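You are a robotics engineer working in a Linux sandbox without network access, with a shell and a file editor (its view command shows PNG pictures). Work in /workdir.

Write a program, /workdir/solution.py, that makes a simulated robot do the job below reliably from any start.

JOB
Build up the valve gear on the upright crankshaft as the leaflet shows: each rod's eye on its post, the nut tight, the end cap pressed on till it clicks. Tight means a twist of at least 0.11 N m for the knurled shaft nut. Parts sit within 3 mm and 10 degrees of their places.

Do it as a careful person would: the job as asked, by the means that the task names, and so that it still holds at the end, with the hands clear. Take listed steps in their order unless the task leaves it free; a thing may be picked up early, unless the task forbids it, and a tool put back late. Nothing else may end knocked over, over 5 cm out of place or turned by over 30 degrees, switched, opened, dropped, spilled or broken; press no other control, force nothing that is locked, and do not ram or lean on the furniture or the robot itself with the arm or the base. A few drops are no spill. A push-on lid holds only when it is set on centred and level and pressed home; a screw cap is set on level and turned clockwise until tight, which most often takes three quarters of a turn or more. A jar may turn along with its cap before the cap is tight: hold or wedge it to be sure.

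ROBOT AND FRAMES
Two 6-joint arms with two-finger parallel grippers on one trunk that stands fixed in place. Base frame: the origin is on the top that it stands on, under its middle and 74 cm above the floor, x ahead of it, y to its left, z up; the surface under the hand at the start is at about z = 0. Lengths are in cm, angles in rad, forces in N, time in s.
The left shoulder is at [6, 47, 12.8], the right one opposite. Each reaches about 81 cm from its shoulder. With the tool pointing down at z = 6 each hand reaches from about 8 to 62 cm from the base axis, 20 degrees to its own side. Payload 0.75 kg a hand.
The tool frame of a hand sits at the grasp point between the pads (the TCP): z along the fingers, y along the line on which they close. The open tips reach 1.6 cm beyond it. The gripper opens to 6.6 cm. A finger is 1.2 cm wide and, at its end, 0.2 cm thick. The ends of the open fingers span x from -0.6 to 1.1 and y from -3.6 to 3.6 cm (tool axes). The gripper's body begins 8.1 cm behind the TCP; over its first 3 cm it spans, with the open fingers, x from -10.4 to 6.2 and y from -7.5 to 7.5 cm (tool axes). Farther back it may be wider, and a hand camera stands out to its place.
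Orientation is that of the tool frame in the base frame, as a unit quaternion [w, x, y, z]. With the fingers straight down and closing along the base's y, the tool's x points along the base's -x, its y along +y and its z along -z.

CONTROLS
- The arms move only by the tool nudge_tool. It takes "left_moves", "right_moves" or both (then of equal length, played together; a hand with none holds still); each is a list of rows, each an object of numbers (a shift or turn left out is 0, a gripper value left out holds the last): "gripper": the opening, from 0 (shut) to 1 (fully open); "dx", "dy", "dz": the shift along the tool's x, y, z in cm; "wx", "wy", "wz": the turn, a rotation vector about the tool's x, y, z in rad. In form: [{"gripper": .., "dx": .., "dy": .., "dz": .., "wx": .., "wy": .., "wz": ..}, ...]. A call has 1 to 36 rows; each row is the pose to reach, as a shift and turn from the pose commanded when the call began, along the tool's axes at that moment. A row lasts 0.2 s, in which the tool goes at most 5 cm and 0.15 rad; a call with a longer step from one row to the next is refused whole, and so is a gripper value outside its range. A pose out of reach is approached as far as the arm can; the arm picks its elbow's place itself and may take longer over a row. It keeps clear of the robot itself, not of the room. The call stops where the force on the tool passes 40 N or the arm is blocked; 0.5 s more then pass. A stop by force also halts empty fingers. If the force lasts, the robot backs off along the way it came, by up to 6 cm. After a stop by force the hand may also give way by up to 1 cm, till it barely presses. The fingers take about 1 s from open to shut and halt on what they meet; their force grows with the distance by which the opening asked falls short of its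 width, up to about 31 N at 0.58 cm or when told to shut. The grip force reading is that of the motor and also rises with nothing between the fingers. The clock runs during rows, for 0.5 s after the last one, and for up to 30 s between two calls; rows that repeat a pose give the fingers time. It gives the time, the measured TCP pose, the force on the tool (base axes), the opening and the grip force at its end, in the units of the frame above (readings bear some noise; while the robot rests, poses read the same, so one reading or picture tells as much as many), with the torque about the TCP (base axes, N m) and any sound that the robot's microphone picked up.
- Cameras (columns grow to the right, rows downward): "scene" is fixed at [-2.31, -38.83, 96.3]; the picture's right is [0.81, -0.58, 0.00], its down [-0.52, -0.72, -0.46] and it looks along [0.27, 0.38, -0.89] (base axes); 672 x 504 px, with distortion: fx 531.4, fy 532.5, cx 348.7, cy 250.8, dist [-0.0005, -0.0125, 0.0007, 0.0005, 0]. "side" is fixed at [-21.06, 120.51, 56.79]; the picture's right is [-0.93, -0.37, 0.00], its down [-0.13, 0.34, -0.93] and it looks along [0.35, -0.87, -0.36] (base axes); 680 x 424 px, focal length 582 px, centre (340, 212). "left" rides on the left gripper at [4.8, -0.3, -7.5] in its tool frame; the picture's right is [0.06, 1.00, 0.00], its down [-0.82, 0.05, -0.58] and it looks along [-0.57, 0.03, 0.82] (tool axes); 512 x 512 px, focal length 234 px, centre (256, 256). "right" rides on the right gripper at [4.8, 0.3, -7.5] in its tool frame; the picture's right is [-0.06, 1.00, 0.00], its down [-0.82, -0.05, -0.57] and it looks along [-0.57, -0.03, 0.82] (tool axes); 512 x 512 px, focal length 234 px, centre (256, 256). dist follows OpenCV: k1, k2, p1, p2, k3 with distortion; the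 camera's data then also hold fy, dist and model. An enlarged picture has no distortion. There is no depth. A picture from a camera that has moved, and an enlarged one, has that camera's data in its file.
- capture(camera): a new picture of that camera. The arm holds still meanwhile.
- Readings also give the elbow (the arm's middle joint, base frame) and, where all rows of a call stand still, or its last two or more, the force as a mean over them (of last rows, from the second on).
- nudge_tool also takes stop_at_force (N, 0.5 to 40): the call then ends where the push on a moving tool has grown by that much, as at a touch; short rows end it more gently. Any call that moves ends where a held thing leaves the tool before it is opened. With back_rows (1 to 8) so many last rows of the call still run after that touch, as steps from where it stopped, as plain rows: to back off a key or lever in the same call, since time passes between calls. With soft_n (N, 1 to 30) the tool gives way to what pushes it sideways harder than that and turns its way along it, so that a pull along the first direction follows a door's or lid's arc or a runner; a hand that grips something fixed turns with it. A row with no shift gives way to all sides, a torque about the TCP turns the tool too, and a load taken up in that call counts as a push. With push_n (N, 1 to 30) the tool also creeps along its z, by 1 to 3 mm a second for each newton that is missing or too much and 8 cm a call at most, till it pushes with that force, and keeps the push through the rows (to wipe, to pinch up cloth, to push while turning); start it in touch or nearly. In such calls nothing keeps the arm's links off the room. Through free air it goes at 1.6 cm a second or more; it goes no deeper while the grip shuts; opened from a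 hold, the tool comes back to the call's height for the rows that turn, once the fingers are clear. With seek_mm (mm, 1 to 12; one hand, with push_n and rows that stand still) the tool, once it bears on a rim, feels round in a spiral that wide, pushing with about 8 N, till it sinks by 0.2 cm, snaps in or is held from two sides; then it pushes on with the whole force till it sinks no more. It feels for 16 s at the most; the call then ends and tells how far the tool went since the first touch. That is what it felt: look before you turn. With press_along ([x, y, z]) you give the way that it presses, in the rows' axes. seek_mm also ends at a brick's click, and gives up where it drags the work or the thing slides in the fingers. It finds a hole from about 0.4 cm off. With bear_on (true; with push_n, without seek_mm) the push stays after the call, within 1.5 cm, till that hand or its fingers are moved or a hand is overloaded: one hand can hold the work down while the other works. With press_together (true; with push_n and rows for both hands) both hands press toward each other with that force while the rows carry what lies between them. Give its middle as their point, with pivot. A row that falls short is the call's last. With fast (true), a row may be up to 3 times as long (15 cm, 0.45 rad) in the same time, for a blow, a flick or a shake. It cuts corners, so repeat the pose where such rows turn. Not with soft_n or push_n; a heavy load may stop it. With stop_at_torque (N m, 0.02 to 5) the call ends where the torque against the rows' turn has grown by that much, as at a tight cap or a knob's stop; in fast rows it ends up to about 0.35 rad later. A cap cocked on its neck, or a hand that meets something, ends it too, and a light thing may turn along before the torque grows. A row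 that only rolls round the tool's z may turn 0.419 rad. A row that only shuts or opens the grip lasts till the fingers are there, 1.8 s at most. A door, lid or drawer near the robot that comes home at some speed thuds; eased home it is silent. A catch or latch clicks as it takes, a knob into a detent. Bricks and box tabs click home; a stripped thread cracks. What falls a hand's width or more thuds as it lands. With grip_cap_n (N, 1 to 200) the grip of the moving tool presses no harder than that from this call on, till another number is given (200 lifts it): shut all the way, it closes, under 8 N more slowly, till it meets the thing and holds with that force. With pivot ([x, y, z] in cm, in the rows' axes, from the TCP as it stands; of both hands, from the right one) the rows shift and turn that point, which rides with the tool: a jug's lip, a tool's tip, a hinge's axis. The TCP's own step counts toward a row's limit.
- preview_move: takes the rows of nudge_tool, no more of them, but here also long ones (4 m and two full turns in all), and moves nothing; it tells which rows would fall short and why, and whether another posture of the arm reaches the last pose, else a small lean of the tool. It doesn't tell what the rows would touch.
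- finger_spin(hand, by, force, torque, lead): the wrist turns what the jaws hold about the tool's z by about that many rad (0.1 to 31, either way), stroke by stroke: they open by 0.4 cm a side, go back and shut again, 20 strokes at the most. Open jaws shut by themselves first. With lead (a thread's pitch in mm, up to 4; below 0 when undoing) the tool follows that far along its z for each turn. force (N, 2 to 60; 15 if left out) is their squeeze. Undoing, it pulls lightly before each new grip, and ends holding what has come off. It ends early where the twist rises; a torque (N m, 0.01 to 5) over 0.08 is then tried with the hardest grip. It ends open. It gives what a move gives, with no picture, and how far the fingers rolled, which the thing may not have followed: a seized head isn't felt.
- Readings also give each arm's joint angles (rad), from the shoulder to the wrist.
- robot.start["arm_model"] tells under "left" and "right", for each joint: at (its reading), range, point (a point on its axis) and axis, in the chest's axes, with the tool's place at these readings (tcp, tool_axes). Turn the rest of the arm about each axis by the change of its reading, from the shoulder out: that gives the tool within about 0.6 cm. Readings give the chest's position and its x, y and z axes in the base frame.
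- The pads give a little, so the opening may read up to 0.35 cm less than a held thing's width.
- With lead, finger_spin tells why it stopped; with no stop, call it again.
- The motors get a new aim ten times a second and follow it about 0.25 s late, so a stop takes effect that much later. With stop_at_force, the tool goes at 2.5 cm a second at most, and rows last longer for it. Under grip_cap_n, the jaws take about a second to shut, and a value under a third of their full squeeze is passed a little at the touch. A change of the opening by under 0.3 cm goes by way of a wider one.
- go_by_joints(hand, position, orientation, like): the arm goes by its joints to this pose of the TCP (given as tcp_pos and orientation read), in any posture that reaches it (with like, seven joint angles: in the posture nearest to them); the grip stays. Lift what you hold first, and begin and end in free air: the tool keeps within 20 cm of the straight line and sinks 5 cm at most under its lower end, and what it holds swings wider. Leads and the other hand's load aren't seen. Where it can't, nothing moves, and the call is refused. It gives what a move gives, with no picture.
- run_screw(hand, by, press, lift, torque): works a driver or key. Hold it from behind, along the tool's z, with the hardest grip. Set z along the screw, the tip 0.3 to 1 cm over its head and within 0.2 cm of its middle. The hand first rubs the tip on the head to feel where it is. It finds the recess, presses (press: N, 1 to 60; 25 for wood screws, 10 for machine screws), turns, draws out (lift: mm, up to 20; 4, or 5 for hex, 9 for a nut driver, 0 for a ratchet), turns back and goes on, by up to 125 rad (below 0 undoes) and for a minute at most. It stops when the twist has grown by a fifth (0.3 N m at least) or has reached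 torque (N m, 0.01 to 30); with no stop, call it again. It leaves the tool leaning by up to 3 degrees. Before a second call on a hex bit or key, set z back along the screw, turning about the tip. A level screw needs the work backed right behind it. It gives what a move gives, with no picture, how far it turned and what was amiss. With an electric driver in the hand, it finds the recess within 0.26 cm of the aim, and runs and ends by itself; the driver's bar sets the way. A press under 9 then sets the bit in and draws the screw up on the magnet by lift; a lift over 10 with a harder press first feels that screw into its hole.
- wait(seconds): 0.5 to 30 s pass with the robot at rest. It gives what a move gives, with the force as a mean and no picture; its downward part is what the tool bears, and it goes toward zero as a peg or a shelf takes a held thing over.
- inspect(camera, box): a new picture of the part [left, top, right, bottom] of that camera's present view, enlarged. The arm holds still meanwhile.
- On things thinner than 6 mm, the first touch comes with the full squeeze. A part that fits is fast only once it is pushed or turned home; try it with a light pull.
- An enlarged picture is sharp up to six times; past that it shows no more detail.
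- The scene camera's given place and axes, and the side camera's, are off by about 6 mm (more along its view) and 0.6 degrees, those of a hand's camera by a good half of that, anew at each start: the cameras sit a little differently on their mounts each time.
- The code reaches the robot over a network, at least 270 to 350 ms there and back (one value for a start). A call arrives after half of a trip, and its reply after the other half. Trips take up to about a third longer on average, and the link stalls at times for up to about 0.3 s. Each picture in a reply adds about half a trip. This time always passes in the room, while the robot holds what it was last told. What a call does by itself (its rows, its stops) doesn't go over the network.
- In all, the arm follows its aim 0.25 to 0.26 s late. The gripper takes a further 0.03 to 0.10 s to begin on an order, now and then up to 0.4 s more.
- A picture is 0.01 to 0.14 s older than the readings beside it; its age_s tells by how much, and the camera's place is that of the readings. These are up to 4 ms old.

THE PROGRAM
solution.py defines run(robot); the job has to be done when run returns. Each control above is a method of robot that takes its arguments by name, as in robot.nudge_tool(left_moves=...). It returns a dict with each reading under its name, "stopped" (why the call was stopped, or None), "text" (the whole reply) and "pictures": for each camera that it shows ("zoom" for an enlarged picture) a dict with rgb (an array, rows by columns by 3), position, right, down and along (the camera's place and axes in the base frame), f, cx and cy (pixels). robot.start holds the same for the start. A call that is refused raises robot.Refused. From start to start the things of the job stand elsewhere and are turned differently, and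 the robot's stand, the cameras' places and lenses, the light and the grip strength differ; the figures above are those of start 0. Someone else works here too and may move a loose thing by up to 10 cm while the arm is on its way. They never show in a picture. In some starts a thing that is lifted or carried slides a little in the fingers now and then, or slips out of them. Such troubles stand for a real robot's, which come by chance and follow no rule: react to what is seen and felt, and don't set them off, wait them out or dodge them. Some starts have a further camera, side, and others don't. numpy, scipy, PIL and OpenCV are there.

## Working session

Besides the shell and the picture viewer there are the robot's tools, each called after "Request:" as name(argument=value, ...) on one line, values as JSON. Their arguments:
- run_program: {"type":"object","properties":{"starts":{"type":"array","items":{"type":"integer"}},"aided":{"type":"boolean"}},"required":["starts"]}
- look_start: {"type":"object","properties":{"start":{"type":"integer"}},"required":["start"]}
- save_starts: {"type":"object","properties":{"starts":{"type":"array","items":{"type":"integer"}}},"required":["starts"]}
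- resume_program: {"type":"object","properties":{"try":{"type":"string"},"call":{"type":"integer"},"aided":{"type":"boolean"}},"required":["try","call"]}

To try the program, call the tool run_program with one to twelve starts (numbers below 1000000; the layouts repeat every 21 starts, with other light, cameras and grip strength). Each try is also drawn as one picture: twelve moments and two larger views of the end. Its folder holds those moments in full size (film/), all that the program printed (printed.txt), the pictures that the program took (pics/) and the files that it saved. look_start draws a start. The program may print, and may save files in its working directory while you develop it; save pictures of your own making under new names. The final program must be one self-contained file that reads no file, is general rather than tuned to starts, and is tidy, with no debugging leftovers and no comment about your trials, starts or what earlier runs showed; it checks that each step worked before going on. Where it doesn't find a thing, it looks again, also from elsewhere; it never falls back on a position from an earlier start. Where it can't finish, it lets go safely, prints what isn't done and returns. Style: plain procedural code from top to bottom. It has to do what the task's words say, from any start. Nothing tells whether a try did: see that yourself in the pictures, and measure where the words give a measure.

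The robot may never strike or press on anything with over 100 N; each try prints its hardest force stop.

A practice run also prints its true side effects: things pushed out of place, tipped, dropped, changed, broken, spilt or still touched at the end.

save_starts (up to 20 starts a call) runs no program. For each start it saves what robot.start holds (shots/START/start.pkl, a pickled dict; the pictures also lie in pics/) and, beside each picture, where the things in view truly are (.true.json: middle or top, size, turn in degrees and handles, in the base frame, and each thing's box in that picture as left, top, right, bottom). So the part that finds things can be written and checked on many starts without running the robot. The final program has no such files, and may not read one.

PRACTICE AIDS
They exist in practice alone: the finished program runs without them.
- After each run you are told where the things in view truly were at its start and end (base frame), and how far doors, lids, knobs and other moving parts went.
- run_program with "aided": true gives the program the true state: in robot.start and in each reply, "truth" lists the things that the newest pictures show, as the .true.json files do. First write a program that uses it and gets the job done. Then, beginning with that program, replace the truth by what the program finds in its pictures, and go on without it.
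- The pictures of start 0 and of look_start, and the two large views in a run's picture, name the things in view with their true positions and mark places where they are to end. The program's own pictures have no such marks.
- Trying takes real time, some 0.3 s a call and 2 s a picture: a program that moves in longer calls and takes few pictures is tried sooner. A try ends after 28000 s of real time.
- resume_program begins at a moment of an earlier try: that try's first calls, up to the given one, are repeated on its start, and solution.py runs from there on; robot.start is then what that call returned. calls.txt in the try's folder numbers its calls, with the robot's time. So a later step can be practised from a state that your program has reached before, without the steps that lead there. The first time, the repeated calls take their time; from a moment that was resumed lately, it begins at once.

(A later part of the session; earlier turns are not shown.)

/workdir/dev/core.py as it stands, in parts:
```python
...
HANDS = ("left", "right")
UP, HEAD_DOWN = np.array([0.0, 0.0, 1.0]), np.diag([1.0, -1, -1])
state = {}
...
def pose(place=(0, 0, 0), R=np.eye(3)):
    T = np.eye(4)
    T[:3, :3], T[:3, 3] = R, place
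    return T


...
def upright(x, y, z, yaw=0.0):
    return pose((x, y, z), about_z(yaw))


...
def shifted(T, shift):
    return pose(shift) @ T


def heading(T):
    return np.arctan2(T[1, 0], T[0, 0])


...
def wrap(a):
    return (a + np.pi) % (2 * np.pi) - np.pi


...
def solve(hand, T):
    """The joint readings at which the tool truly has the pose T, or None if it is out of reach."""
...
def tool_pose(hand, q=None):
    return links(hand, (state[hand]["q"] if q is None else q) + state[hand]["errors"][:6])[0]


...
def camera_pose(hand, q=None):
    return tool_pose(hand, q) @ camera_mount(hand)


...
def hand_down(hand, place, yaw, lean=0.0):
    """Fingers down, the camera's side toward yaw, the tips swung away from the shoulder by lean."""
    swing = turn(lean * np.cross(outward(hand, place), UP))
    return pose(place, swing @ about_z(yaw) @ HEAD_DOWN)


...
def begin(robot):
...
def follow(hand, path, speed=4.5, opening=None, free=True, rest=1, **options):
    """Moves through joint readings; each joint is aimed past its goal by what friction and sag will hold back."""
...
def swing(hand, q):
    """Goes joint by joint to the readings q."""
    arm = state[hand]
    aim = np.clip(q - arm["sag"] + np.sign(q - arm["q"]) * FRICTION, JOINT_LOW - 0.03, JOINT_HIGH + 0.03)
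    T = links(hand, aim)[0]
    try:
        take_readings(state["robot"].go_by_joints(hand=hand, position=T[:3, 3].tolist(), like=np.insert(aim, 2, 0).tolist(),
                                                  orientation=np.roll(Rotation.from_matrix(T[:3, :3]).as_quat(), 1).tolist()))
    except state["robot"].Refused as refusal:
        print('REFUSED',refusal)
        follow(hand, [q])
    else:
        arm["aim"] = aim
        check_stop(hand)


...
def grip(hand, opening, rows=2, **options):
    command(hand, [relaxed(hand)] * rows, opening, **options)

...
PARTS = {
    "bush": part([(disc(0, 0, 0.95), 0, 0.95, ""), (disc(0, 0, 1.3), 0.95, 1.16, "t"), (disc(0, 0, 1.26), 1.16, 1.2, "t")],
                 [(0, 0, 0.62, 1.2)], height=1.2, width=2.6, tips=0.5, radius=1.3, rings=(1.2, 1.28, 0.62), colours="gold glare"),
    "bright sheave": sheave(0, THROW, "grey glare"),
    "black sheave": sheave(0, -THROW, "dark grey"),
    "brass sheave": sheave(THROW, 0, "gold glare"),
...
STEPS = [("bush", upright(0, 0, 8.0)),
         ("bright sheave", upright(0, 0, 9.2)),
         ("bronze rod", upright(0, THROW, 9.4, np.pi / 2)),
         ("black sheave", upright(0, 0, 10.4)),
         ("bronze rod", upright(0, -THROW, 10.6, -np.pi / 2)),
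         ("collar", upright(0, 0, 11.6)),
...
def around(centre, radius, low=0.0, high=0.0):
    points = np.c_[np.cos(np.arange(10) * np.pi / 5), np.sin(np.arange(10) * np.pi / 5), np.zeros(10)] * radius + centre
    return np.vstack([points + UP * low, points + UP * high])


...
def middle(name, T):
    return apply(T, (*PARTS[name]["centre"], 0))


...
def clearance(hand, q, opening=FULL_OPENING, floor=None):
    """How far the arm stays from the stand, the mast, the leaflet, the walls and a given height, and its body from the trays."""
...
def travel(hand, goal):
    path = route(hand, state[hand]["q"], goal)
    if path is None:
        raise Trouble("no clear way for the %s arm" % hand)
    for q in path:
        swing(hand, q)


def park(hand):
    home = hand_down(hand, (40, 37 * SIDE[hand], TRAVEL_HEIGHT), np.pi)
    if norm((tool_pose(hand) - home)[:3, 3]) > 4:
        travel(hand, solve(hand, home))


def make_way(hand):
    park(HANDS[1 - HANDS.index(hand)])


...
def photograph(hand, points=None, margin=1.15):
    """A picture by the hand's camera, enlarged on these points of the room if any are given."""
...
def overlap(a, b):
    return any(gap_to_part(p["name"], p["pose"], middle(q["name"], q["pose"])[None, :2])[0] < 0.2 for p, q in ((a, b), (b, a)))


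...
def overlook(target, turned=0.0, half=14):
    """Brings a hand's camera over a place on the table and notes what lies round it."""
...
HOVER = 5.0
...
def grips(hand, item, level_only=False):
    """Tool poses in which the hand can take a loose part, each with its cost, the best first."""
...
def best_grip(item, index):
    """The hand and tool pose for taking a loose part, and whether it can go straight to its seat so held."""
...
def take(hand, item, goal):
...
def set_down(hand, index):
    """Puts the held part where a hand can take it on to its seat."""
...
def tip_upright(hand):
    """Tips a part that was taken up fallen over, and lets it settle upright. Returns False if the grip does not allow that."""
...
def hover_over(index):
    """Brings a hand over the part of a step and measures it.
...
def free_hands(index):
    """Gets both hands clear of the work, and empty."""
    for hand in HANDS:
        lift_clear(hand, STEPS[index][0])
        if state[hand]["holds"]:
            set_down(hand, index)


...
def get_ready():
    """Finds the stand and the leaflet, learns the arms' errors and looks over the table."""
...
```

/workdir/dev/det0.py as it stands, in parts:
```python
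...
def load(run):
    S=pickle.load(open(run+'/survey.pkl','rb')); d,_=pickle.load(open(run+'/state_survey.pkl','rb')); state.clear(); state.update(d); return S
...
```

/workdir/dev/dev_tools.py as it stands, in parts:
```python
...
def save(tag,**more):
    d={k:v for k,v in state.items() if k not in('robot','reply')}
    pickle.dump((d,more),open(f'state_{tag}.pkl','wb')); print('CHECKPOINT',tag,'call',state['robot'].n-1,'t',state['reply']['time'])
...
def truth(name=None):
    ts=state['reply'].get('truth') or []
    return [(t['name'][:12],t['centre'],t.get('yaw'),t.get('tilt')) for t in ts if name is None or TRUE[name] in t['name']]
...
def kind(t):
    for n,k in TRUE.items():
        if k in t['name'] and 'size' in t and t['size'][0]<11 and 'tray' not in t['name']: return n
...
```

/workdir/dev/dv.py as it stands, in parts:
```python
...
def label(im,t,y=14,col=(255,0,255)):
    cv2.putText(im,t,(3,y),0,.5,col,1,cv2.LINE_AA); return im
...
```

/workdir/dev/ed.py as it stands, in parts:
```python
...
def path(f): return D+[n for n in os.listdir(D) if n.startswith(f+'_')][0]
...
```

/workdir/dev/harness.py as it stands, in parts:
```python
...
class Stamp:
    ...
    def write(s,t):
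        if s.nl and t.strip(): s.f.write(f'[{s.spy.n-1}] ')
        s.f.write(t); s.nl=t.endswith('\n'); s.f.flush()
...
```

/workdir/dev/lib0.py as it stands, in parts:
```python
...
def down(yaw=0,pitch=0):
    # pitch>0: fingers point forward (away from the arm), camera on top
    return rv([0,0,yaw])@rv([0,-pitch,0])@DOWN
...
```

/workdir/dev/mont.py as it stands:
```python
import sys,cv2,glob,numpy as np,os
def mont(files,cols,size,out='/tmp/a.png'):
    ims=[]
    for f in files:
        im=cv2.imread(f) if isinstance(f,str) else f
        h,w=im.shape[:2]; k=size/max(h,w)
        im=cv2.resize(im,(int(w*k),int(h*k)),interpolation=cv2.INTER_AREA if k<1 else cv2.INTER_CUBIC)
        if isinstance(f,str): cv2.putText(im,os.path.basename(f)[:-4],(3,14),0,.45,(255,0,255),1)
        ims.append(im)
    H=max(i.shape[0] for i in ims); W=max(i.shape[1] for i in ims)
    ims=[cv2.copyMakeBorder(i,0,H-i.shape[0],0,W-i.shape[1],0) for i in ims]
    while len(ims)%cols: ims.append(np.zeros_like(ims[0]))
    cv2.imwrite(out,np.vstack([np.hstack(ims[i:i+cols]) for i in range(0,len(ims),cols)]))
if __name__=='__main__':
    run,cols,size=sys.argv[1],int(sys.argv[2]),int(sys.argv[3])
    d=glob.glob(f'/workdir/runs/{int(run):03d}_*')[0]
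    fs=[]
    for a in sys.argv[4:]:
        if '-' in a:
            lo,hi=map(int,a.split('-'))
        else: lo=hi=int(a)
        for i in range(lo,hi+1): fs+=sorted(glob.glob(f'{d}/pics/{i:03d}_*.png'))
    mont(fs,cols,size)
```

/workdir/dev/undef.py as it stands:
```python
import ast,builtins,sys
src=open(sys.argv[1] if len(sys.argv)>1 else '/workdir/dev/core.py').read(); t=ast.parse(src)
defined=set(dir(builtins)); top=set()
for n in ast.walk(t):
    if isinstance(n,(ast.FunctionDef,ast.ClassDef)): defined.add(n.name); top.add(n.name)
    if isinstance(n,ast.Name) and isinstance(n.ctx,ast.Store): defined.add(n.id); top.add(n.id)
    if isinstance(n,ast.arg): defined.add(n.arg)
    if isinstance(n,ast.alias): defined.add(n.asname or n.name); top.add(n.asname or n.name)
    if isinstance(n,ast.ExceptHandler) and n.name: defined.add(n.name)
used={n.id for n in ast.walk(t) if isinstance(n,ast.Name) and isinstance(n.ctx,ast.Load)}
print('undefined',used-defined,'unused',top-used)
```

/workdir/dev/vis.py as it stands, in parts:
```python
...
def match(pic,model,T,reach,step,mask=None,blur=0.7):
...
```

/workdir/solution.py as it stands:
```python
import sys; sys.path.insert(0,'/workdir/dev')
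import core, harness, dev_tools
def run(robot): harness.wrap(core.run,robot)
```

```bash
cd /workdir && cat > dev/build.py <<'E'
"""Joins the source pieces into dev/core.py and dev/clean.py; 'clean' or 'dev' as argument also writes solution.py."""
import glob,os,re,sys
d=os.path.dirname(os.path.abspath(__file__))
src=''.join(open(f).read() for f in sorted(glob.glob(d+'/src/*.py'))).rstrip()+'\n'
open(d+'/core.py','w').write(src)
lines=[l for l in src.split('\n') if not re.match(r"\s*(print\('|note\(|note_survey\(|save\()",l)]
clean='\n'.join(lines).replace('.Refused as refusal:','.Refused:')
open(d+'/clean.py','w').write(clean)
if 'clean' in sys.argv: open(d+'/../solution.py','w').write(clean)
if 'dev' in sys.argv: open(d+'/../solution.py','w').write("""import sys; sys.path.insert(0,'/workdir/dev')
import core, harness, dev_tools
def run(robot): harness.wrap(dev_tools.dispatch,robot)
""")
E
cat >> dev/dev_tools.py <<'E'
def dispatch(robot):
    import experiments
    start=int(os.getcwd().rsplit('start',1)[1])
    experiments.PLAN.get(start,core.run)(robot)
E
echo "PLAN={}" > dev/experiments.py
python3 dev/build.py clean && python3 dev/undef.py solution.py; grep -n "print(\|where(" solution.py | grep -v "np.where"; python3 -c "import solution"; wc solution.py
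```

```text
undefined set() unused {'run', '_'}
1829:        print("Not done, because %s: %s." % (trouble, ", ".join(name for name, _ in STEPS[state["built"]:])))
1837:            print("The %s hand is not parked, because %s." % (hand, trouble))
 1837 11308 86427 solution.py
```

Request:
run_program(starts=[45,25])

```text
start 45: the program ran to its end; ended at 1097 s after 655 calls; force stops 0; side effects: none; picture: runs/018_start45/film.png
truly, at the start (base frame, cm): bronze bearing bush middle [48.0, 16.0, 0.6], turned 158.0 degrees; bright eccentric sheave middle [26.4, 40.9, 1.0], turned -152.0 degrees; bronze strap rod middle [18.6, 27.5, 0.5], turned 172.0 degrees; black eccentric sheave middle [45.8, 7.6, 0.6], turned -36.0 degrees; bronze strap rod middle [35.0, 38.7, 0.9], turned -90.0 degrees; flanged steel collar middle [18.5, 1.1, 0.6], turned -107.0 degrees; brass pump sheave middle [30.0, -30.3, 0.6], turned 105.0 degrees; green pump rod middle [42.0, 39.4, 0.9], turned -90.0 degrees; flanged steel collar middle [46.7, 0.7, 0.6], turned 103.0 degrees; solid flywheel middle [14.8, -19.9, 0.7], turned 0.0 degrees; black drive coupling middle [48.2, -17.1, 0.5], turned -174.0 degrees; knurled shaft nut middle [24.9, -23.6, 1.0], turned 57.0 degrees; domed end cap middle [25.8, -7.0, 1.2], turned -90.0 degrees; shallow grey tray middle [35.0, -16.5, 0.7], turned -90.0 degrees; crankshaft stand middle [30.5, 9.5, 9.8], turned -90.0 degrees; valve gear leaflet middle [61.0, -9.5, 13.3], turned -90.0 degrees
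truly, at the end (base frame, cm): bronze bearing bush middle [29.0, 9.5, 8.6], turned -172.0 degrees; bright eccentric sheave middle [29.0, 9.9, 9.8], turned -89.0 degrees; bronze strap rod middle [29.0, 6.1, 11.1], turned -90.0 degrees; black eccentric sheave middle [29.0, 9.1, 11.0], turned -90.0 degrees; bronze strap rod middle [29.0, 13.0, 9.9], turned 90.0 degrees; flanged steel collar middle [29.0, 9.5, 12.2], turned -110.0 degrees; brass pump sheave middle [29.4, 9.5, 13.3], turned -91.0 degrees; green pump rod middle [31.7, 9.5, 13.4], turned 0.0 degrees; flanged steel collar middle [29.0, 9.5, 14.5], turned 126.0 degrees; solid flywheel middle [29.0, 9.5, 15.7], turned -90.0 degrees; black drive coupling middle [29.0, 9.5, 16.9], turned -90.0 degrees; knurled shaft nut middle [29.0, 9.5, 18.1], turned -70.0 degrees; domed end cap middle [29.0, 9.5, 19.7], turned -138.0 degrees; shallow red tray middle [35.1, 35.3, 0.7], turned -90.0 degrees; yellow duster middle [56.2, 42.4, 1.9], its own corners [[65.4, 48.7, 1.5], [64.7, 38.0, 0.3], [45.5, 36.3, 0.6], [60.3, 52.4, 1.5]], 30% lying open; blue sock middle [40.0, 56.9, 0.3], its own corners (two of the hem, then the upper outer ends) [[21.9, 61.3, 0.6], [39.4, 48.5, 0.2], [59.4, 58.4, 0.3], [55.7, 65.0, 0.6]], the middle of its top edge [37.2, 58.1, 0.2], 100% lying open

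start 25: the program ran to its end; ended at 884 s after 521 calls; force stops 0; side effects: none; picture: runs/018_start25/film.png
truly, at the start (base frame, cm): bronze bearing bush middle [20.4, 33.0, 0.6], turned -95.0 degrees; bright eccentric sheave middle [18.9, 14.9, 0.6], turned -32.0 degrees; bronze strap rod middle [28.0, 28.7, 0.9], turned -90.0 degrees; black eccentric sheave middle [48.4, 15.9, 0.6], turned 18.0 degrees; bronze strap rod middle [35.0, 28.7, 0.9], turned -90.0 degrees; flanged steel collar middle [31.7, -20.0, 1.0], turned -63.0 degrees; brass pump sheave middle [20.1, -17.6, 0.6], turned -63.0 degrees; green pump rod middle [42.0, 29.4, 0.9], turned -90.0 degrees; flanged steel collar middle [31.9, -28.4, 1.0], turned 26.0 degrees; solid flywheel middle [20.5, -29.6, 0.7], turned 119.0 degrees; black drive coupling middle [43.9, -5.7, 0.5], turned -120.0 degrees; knurled shaft nut middle [42.6, -11.3, 0.6], turned 68.0 degrees; domed end cap middle [13.3, -14.4, 0.8], turned -123.0 degrees; crankshaft stand middle [30.5, -0.5, 9.8], turned -90.0 degrees; shallow grey tray middle [35.1, -26.5, 0.7], turned -90.0 degrees; shallow red tray middle [35.0, 25.5, 0.7], turned -90.0 degrees
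truly, at the end (base frame, cm): bronze bearing bush middle [29.0, -0.5, 8.6], turned -134.0 degrees; bright eccentric sheave middle [29.0, -0.1, 9.8], turned -92.0 degrees; bronze strap rod middle [29.0, 2.9, 9.9], turned 90.0 degrees; black eccentric sheave middle [29.0, -0.9, 11.0], turned -90.0 degrees; bronze strap rod middle [29.0, -3.9, 11.1], turned -90.0 degrees; flanged steel collar middle [29.0, -0.5, 12.2], turned -46.0 degrees; brass pump sheave middle [29.4, -0.5, 13.3], turned -91.0 degrees; green pump rod middle [31.7, -0.5, 13.4], turned 0.0 degrees; flanged steel collar middle [29.0, -0.5, 14.5], turned 95.0 degrees; solid flywheel middle [29.0, -0.5, 15.7], turned -91.0 degrees; black drive coupling middle [29.0, -0.5, 16.9], turned -90.0 degrees; knurled shaft nut middle [29.0, -0.5, 18.1], turned 22.0 degrees; domed end cap middle [29.0, -0.5, 19.7], turned -167.0 degrees; blue sock middle [40.0, 46.9, 0.3], its own corners (two of the hem, then the upper outer ends) [[21.9, 51.3, 0.6], [39.4, 38.5, 0.2], [59.4, 48.4, 0.3], [55.7, 55.0, 0.6]], the middle of its top edge [37.2, 48.1, 0.2], 100% lying open; shallow grey tray middle [35.1, -26.5, 0.7], turned -90.0 degrees; shallow red tray middle [35.0, 25.5, 0.7], turned -90.0 degrees
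```

View /workdir/runs/018_start45/film.png

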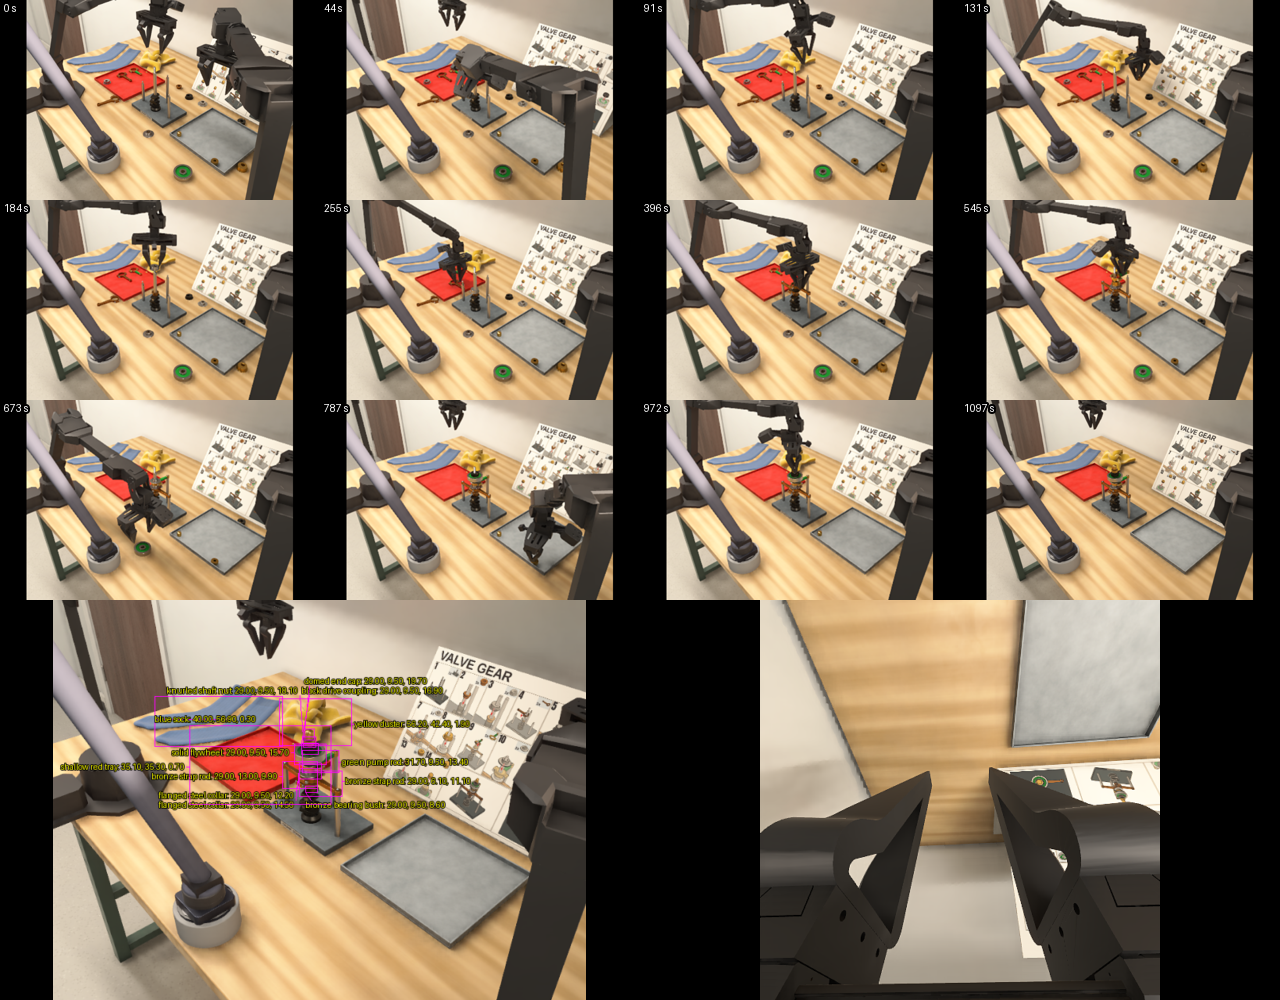

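```bash
cd /workdir; cp solution.py dev/clean_018.py; ls runs/018_start45; cat runs/018_start45/printed.txt; tail -n 12 runs/018_start45/calls.txt | cut -c1-250
```

```text
calls.txt
film
film.png
pics
printed.txt
solution.py
644 1079.9 s nudge_tool
645 1081.3 s nudge_tool
646 1082.8 s nudge_tool
647 1084.2 s nudge_tool
648 1086.7 s nudge_tool
649 1088.8 s nudge_tool
650 1090.8 s nudge_tool
651 1092.0 s nudge_tool
652 1092.4 s inspect
653 1094.3 s nudge_tool
654 1095.8 s go_by_joints
655 1097.3 s go_by_joints
```

```bash
cd /workdir && cat > dev/experiments.py <<'E'
"""Development only: practice set-ups."""
import core, pickle, numpy as np, dev_tools
from core import *
from dev_tools import kind, save
def seen_truth(name):
    return [t for t in state['robot'].latest.get('truth') or [] if kind(t)==name]
def all_truth(name):
    out={}
    for c in ('scene',)+HANDS:
        for t in state['robot'].capture(camera=c)['truth']:
            if kind(t)==name: out[tuple(t['centre'])]=t
    return list(out.values())
def gallery(name,t,tag):
    """Survey and close pictures of a part, with its truth."""
    c=np.array([*t['centre'][:2],0.2]); rng=state['dice']
    overlook(c+np.r_[rng.uniform(-5,5,2),0.3])
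    item={'name':name,'pose':upright(*c,rng.uniform(0,6))@pose(-np.r_[PARTS[name]['centre'],0])}
    for hand in HANDS:
        G=[g for _,g in grips(hand,item,True)]
        if G:
            make_way(hand); grip(hand,6.6)
            for g in (G[0],G[len(G)//2]):
                travel(hand,solve(hand,shifted(g,UP*HOVER)))
                p=photograph(hand,around(c,4),1.05)
                with open('gallery.pkl','ab') as f: pickle.dump(dict(n=state['robot'].n-1,name=name,tag=tag,hand=hand,pic={k:a for k,a in p.items() if isinstance(k,str)},cam=camera_pose(hand),truth=t),f)
            break
def drops(robot):
    begin(robot); get_ready(); save('step0'); rng=np.random.default_rng(5); down=set()
    for index in [0,1,2,5,6,7,9,10,11,12,3]*3:
        name=STEPS[index][0]
        if name in down: continue
        try:
            item,hand,goal,direct=hover_over(index); take(hand,item,goal)
            a=tool_pose(hand); t=rng.uniform(0,0.7); z=rng.uniform(8,23)
            for _ in range(30):
                p=a[:3,3]+t*(state['stand'][:3,3]-a[:3,3])+rng.normal(0,2,3); p[2]=z
                q=solve(hand,hand_down(hand,p,heading(a),rng.uniform(-0.1,0.3)))
                if q is not None and clearance(hand,q)>3: break
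                t*=0.9; z=rng.uniform(8,23)
            travel(hand,q)
            b=solve(hand,shifted(tool_pose(hand),np.r_[rng.normal(0,1.2,2),1]))
            state[hand]['holds']=None
            try: follow(hand,[q if b is None else b],1.0,opening=PARTS[name]['width']+0.15)
            except Trouble as e: print(e)
            grip(hand,6.6); state['lost']=p
            ts=sorted(all_truth(name),key=lambda t:norm(np.array(t['centre'][:2])-p[:2]))
            print('DROP',name,p.round(1),[{k:v for k,v in t.items() if k not in('name','box')} for t in ts[:1]])
            if not ts or abs(ts[0].get('tilt') or 0)>8 or ts[0]['centre'][2]>1.6:
                down.add(name)
                if ts: gallery(name,ts[0],'drop')
            else: overlook(np.r_[ts[0]['centre'][:2],0.5]); state['lost']=None
        except (Trouble,robot.Refused) as e:
            print('TROUBLE',e); down.add(name)
            try: free_hands(index)
            except Trouble as e: print('TROUBLE2',e)
    for h in HANDS: park(h)
    save('end')
def flips(robot):
    begin(robot); get_ready(); save('step0')
    for index,over in ((0,np.pi),(1,np.pi),(3,1.7),(5,np.pi),(6,np.pi),(9,np.pi),(10,np.pi),(11,np.pi),(12,1.57)):
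        name=STEPS[index][0]
        try:
            item,hand,goal,direct=hover_over(index)
            PARTS['fake']={**PARTS[name],'over':over}; item={**item,'name':'fake'}
            if over<3: item['pose']=upright(*middle(name,item['pose']),heading(goal)); PARTS['fake']['centre']=np.zeros(2)
            state['loose']=[o for o in state['loose'] if not overlap(o,item)]
            hand,goal,_=best_grip(item,index); make_way(hand); travel(hand,solve(hand,shifted(goal,UP*HOVER)))
            print('pitch',goal[2,0]); take(hand,item,goal); ok=tip_upright(hand)
            if not ok: set_down(hand,index); state['loose'].pop()
            p=state['lost'] if ok else tool_pose(hand)[:3,3]; state['lost']=None
            ts=sorted(all_truth(name),key=lambda t:norm(np.array(t['centre'][:2])-p[:2]))
            print('FLIP',name,ok,p.round(1),[{k:v for k,v in t.items() if k not in('name','box')} for t in ts[:1]])
            if ts: gallery(name,ts[0],'flip')
        except (Trouble,robot.Refused) as e:
            print('TROUBLE',e)
            try: free_hands(index)
            except Trouble as e: print('TROUBLE2',e)
    for h in HANDS: park(h)
    save('end')
PLAN={104:drops,109:flips}
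E
python3 dev/build.py dev && cd dev && python3 -c "import experiments"
```

```text
(no output)
```

Request:
run_program(starts=[104,109], aided=true)

```text
start 104: the program ran to its end; ended at 652 s after 437 calls; force stops 0; side effects: gear pump was dropped, not set down; gear astern rod was dropped, not set down; gear ahead was dropped, not set down; gear wheel was dropped, not set down; gear astern was dropped, not set down; picture: runs/019_start104/film.png
truly, at the start (base frame, cm): bronze bearing bush middle [37.3, 30.1, 1.1], turned 14.0 degrees; bright eccentric sheave middle [40.2, 41.3, 1.1], turned 164.0 degrees; bronze strap rod middle [12.3, 25.6, 0.5], turned 77.0 degrees; black eccentric sheave middle [16.8, 11.0, 0.6], turned -120.0 degrees; bronze strap rod middle [31.0, 41.8, 0.9], turned -141.0 degrees; flanged steel collar middle [25.4, -9.9, 1.0], turned 111.0 degrees; brass pump sheave middle [30.1, -19.8, 1.0], turned -162.0 degrees; green pump rod middle [45.6, 17.5, 0.5], turned 159.0 degrees; flanged steel collar middle [42.0, 5.3, 0.6], turned 83.0 degrees; solid flywheel middle [37.5, -24.4, 1.1], turned -139.0 degrees; black drive coupling middle [24.9, -31.5, 0.5], turned -113.0 degrees; knurled shaft nut middle [43.4, -11.1, 1.0], turned 63.0 degrees; domed end cap middle [17.8, -5.5, 0.8], turned -87.0 degrees; crankshaft stand middle [30.5, 9.5, 9.8], turned -90.0 degrees; shallow grey tray middle [34.2, -18.3, 0.7], turned -93.0 degrees; shallow red tray middle [35.0, 35.5, 0.7], turned -90.0 degrees
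truly, at the end (base frame, cm): bronze bearing bush middle [32.1, 20.5, 0.6], turned -14.0 degrees; bright eccentric sheave middle [35.2, 26.6, 1.0], turned -174.0 degrees; bronze strap rod middle [12.3, 25.6, 0.5], turned 77.0 degrees; black eccentric sheave middle [21.7, 7.2, 0.6], turned -100.0 degrees; bronze strap rod middle [28.8, 21.4, 1.8], turned -139.0 degrees; flanged steel collar middle [25.4, -10.0, 1.0], turned 109.0 degrees; brass pump sheave middle [29.9, -1.0, 2.5], turned -176.0 degrees; green pump rod middle [43.3, 18.5, 0.5], turned 161.0 degrees; flanged steel collar middle [42.6, 6.0, 0.6], turned 83.0 degrees; solid flywheel middle [33.9, -2.6, 1.4], turned -138.0 degrees; black drive coupling middle [30.1, -4.1, 1.4], turned 27.0 degrees; knurled shaft nut middle [39.7, -4.6, 0.6], turned -69.0 degrees; domed end cap middle [10.8, 13.4, 0.8], turned -138.0 degrees; shallow red tray middle [35.0, 35.5, 0.7], turned -90.0 degrees; yellow duster middle [56.2, 42.5, 1.9], its own corners [[65.4, 48.7, 1.5], [64.6, 38.0, 0.3], [45.4, 36.4, 0.5], [60.3, 52.5, 1.5]], 30% lying open; blue sock middle [40.0, 57.0, 0.3], its own corners (two of the hem, then the upper outer ends) [[21.9, 61.3, 0.6], [39.3, 48.5, 0.2], [59.4, 58.4, 0.2], [55.6, 65.0, 0.6]], the middle of its top edge [37.2, 58.1, 0.2], 100% lying open
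wall 833 cpu 89

start 109: the program ran to its end; ended at 570 s after 340 calls; force stops 0; side effects: none; picture: runs/019_start109/film.png
truly, at the start (base frame, cm): bronze bearing bush middle [20.4, 33.0, 0.6], turned -95.0 degrees; bright eccentric sheave middle [18.9, 14.9, 0.6], turned -32.0 degrees; bronze strap rod middle [28.0, 28.7, 0.9], turned -90.0 degrees; black eccentric sheave middle [48.4, 15.9, 0.6], turned 18.0 degrees; bronze strap rod middle [35.0, 28.7, 0.9], turned -90.0 degrees; flanged steel collar middle [31.7, -20.0, 1.0], turned -63.0 degrees; brass pump sheave middle [20.1, -17.6, 0.6], turned -63.0 degrees; green pump rod middle [42.0, 29.4, 0.9], turned -90.0 degrees; flanged steel collar middle [31.9, -28.4, 1.0], turned 26.0 degrees; solid flywheel middle [20.5, -29.6, 0.7], turned 119.0 degrees; black drive coupling middle [43.9, -5.7, 0.5], turned -120.0 degrees; knurled shaft nut middle [42.6, -11.3, 0.6], turned 68.0 degrees; domed end cap middle [13.3, -14.4, 0.8], turned -123.0 degrees; shallow grey tray middle [35.1, -26.5, 0.7], turned -90.0 degrees; shallow red tray middle [35.0, 25.5, 0.7], turned -90.0 degrees; crankshaft stand middle [30.5, -0.5, 9.8], turned -90.0 degrees
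truly, at the end (base frame, cm): bronze bearing bush middle [9.7, 12.2, 0.6], turned 128.0 degrees; bright eccentric sheave middle [13.8, 4.5, 0.6], turned -35.0 degrees; bronze strap rod middle [28.0, 28.7, 0.9], turned -90.0 degrees; black eccentric sheave middle [14.4, -2.2, 0.6], turned -61.0 degrees; bronze strap rod middle [35.0, 28.7, 0.9], turned -90.0 degrees; flanged steel collar middle [11.0, -21.5, 0.6], turned 60.0 degrees; brass pump sheave middle [8.4, -8.1, 0.6], turned -160.0 degrees; green pump rod middle [42.0, 29.4, 0.9], turned -90.0 degrees; flanged steel collar middle [31.9, -28.4, 1.0], turned 26.0 degrees; solid flywheel middle [20.4, -13.1, 0.7], turned -124.0 degrees; black drive coupling middle [16.3, -22.8, 0.5], turned -178.0 degrees; knurled shaft nut middle [14.1, -9.1, 1.1], turned -128.0 degrees; domed end cap middle [12.9, 20.1, 0.8], turned -151.0 degrees; blue sock middle [40.0, 46.9, 0.3], its own corners (two of the hem, then the upper outer ends) [[21.9, 51.3, 0.6], [39.4, 38.5, 0.2], [59.4, 48.4, 0.3], [55.7, 55.0, 0.6]], the middle of its top edge [37.2, 48.1, 0.2], 100% lying open; shallow grey tray middle [35.1, -26.5, 0.7], turned -90.0 degrees; shallow red tray middle [35.0, 25.5, 0.7], turned -90.0 degrees
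wall 741 cpu 81
```

```bash
cd /workdir && grep -E "DROP|FLIP|TROUBLE|Traceback|Error|tip |pitch" runs/019_start10{4,9}/out.txt -h | cut -c1-330; grep -h misfits runs/019*/out.txt | tail -3
```

```text
[69] DROP bush [32.5 19.1 20.1] [{'centre': [32.1, 20.5, 0.6], 'size': [2.6, 2.6, 1.2], 'yaw': -14.0, 'tilt': 180, 'foot_top_z': [0.0, 1.2]}]
[91] DROP bright sheave [40.9 37.4 23. ] [{'centre': [40.8, 37.9, 1.1], 'size': [3.5, 3.5, 1.2], 'yaw': 173.0, 'tilt': 0, 'foot_top_z': [0.5, 1.7]}]
[107] DROP bronze rod [29.8 31.9 15.4] [{'centre': [29.2, 31.7, 0.9], 'size': [9.7, 4.8, 0.9], 'yaw': -140.0, 'tilt': 0, 'foot_top_z': [0.4, 1.3]}]
[123] DROP collar [42.1  7.4 22. ] [{'centre': [42.6, 6.0, 0.6], 'size': [4.0, 4.0, 1.1], 'yaw': 83.0, 'tilt': 0, 'foot_top_z': [0.0, 1.1]}]
[147] DROP brass sheave [ 33.  -15.8  17.6] [{'centre': [32.7, -16.1, 1.0], 'size': [3.5, 3.5, 1.2], 'yaw': -164.0, 'tilt': 0, 'foot_top_z': [0.4, 1.6]}]
[159] TROUBLE the left arm was stopped: stopped (left hand): the held thing left the tool; the commanded pose is now the measured one
[176] DROP flywheel [33.8 -1.6 18.9] [{'centre': [33.8, -2.6, 1.4], 'size': [5.7, 5.7, 1.4], 'yaw': -139.0, 'tilt': 15, 'foot_top_z': [-0.3, 3.2]}]
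[202] DROP coupling [ 25.6 -19.4  10.8] [{'centre': [25.1, -19.6, 0.9], 'size': [3.0, 3.0, 1.0], 'yaw': -116.0, 'tilt': 0, 'foot_top_z': [0.4, 1.4]}]
[221] DROP nut [ 41.2 -11.8  10.9] [{'centre': [41.0, -11.4, 1.0], 'size': [2.3, 2.3, 1.2], 'yaw': 60.0, 'tilt': 0, 'foot_top_z': [0.4, 1.6]}]
[242] DROP cap [21.  -1.7 18.9] [{'centre': [10.8, 13.4, 0.8], 'size': [1.6, 1.6, 1.6], 'yaw': -138.0, 'tilt': 90, 'foot_top_z': [-0.3, 1.9]}]
[265] DROP black sheave [19.1  9.7 19.2] [{'centre': [18.0, 10.2, 0.6], 'size': [3.5, 3.5, 1.2], 'yaw': -124.0, 'tilt': 0, 'foot_top_z': [0.0, 1.2]}]
[283] DROP bright sheave [38.  30.7 20.9] [{'centre': [37.3, 31.2, 1.0], 'size': [3.5, 3.5, 1.2], 'yaw': -175.0, 'tilt': 0, 'foot_top_z': [0.4, 1.7]}]
[298] DROP bronze rod [29.6 21.3 19. ] [{'centre': [28.8, 21.4, 1.8], 'size': [9.7, 4.8, 0.9], 'yaw': -139.0, 'tilt': 1, 'foot_top_z': [1.3, 2.4]}]
[309] TROUBLE the right arm was stopped: stopped (right hand): the held thing left the tool; the commanded pose is now the measured one
[326] DROP brass sheave [30.4 -0.5 20.8] [{'centre': [30.1, -0.4, 2.6], 'size': [3.5, 3.5, 1.2], 'yaw': -162.0, 'tilt': 21, 'foot_top_z': [1.2, 4.0]}]
[343] DROP coupling [30.3 -4.6 20.3] [{'centre': [30.1, -4.1, 1.4], 'size': [3.0, 3.0, 1.0], 'yaw': 27.0, 'tilt': 134, 'foot_top_z': [-0.1, 3.0]}]
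[371] DROP nut [40.2 -6.8 13.4] [{'centre': [39.7, -4.6, 0.6], 'size': [2.3, 2.3, 1.2], 'yaw': -69.0, 'tilt': 180, 'foot_top_z': [0.0, 1.2]}]
[399] DROP black sheave [18.3  7.3 20. ] [{'centre': [18.6, 6.3, 0.6], 'size': [3.5, 3.5, 1.2], 'yaw': -134.0, 'tilt': 0, 'foot_top_z': [0.0, 1.2]}]
[416] DROP bright sheave [35.7 26.2 21.4] [{'centre': [35.2, 26.6, 1.0], 'size': [3.5, 3.5, 1.2], 'yaw': -174.0, 'tilt': 0, 'foot_top_z': [0.4, 1.6]}]
[434] DROP black sheave [22.   6.5 22.4] [{'centre': [21.7, 7.2, 0.6], 'size': [3.5, 3.5, 1.2], 'yaw': -100.0, 'tilt': 180, 'foot_top_z': [0.0, 1.2]}]
[65] pitch 0.681638760023334
[73] tip fake 2.39 1.35 5.8 [13.447 12.     6.46 ] [ 0.921  0.675  1.706  0.932  1.789 -2.517]
[78] FLIP bush True [12. 12.  0.] [{'centre': [9.7, 12.2, 0.6], 'size': [2.6, 2.6, 1.2], 'yaw': 128.0, 'tilt': 0, 'foot_top_z': [0.0, 1.2]}]
[92] pitch 0.644217687237691
[101] tip fake 2.44 1.35 5.8 [13.253  4.723  6.46 ] [ 0.938  0.596  1.869  1.351  1.44  -2.445]
[106] FLIP bright sheave True [12.  4.  0.] [{'centre': [13.8, 4.5, 0.6], 'size': [3.5, 3.5, 1.2], 'yaw': -35.0, 'tilt': 180, 'foot_top_z': [0.0, 1.2]}]
[121] pitch 0.644217687237691
[143] FLIP black sheave False [14.3 -1.4  6.6] [{'centre': [14.4, -2.2, 0.6], 'size': [3.5, 3.5, 1.2], 'yaw': -61.0, 'tilt': 0, 'foot_top_z': [0.0, 1.2]}]
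[161] pitch 0.6816387600233341
[169] tip fake 2.39 1.35 5.8 [ 15.447 -22.      6.46 ] [ 0.664  0.539  1.971  0.82   1.848 -2.688]
[174] FLIP collar True [ 14. -22.   0.] [{'centre': [11.0, -21.5, 0.6], 'size': [4.0, 4.0, 1.1], 'yaw': 60.0, 'tilt': 0, 'foot_top_z': [0.0, 1.1]}]
[189] pitch 0.644217687237691
[198] tip fake 2.44 1.35 5.8 [ 8.747 -8.723  6.46 ] [ 1.982  0.426  2.231 -1.408  1.368  2.703]
[203] FLIP brass sheave True [10. -8.  0.] [{'centre': [8.4, -8.1, 0.6], 'size': [3.5, 3.5, 1.2], 'yaw': -160.0, 'tilt': 180, 'foot_top_z': [0.0, 1.2]}]
[223] pitch 0.644217687237691
[234] tip fake 2.44 1.35 5.8 [ 19.253 -12.723   6.46 ] [ 0.632  0.558  1.946  1.245  1.621 -2.511]
[239] FLIP flywheel True [ 18. -12.   0.] [{'centre': [20.4, -13.1, 0.7], 'size': [5.7, 5.7, 1.4], 'yaw': -124.0, 'tilt': 180, 'foot_top_z': [0.0, 1.4]}]
[256] pitch 0.644217687237691
[265] tip fake 2.44 1.35 5.8 [ 16.747 -23.277   6.46 ] [ 1.703  0.458  2.146 -0.733  1.719  2.798]
[270] FLIP coupling True [ 18. -24.   0.] [{'centre': [16.3, -22.8, 0.5], 'size': [3.0, 3.0, 1.0], 'yaw': -178.0, 'tilt': 180, 'foot_top_z': [0.0, 1.0]}]
[286] pitch 0.644217687237691
[294] tip fake 2.44 1.35 5.8 [ 15.253 -10.723   6.46 ] [ 0.745  0.516  2.013  1.341  1.555 -2.515]
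[299] FLIP nut True [ 14. -10.   0.] [{'centre': [14.1, -9.1, 1.1], 'size': [2.3, 2.3, 1.2], 'yaw': -128.0, 'tilt': 90, 'foot_top_z': [-0.4, 2.7]}]
[316] pitch 0.5646424733950354
[324] tip fake 0.97 0.97 2.0 [12.554 19.04   3.17 ] [ 1.244  0.867  1.154  1.269  0.729 -1.531]
[329] FLIP cap True [12. 20.  0.] [{'centre': [12.9, 20.1, 0.8], 'size': [1.6, 1.6, 1.6], 'yaw': -151.0, 'tilt': 90, 'foot_top_z': [-0.3, 1.9]}]
[22] misfits [0. 3. 1. 1. 4. 3. 3. 0. 2. 3. 3.]
[25] misfits [0. 4. 1. 1. 5. 4. 4. 0. 3. 2. 3. 4.]
[28] misfits [0. 4. 1. 1. 5. 5. 4. 0. 7. 2. 2. 4. 6.]
```

```bash
cd /workdir && cat > dev/gal.py <<'E'
import sys; sys.path.insert(0,'/workdir/dev')
from dv import *
def gallery(*runs):
    out=[]
    for r in runs:
        f=open(f'/workdir/runs/{r}/gallery.pkl','rb')
        try:
            while True: out.append({**pickle.load(f),'run':r})
        except EOFError: pass
    return out
if __name__=='__main__':
    G=gallery(*sys.argv[1:]); ims=[]
    for g in G[::2]:
        im=g['pic']['rgb'][:,:,::-1]; h=len(im); im=cv2.resize(im[h//8:-h//8,h//8:-h//8],(320,320),interpolation=cv2.INTER_AREA)
        ims.append(label(im,'%d %s %s'%(g['n'],g['name'],g['truth']['tilt'])))
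    mont(ims,4,320)
E
python3 dev/gal.py 019_start104 019_start109
```

```text
(no output)
```

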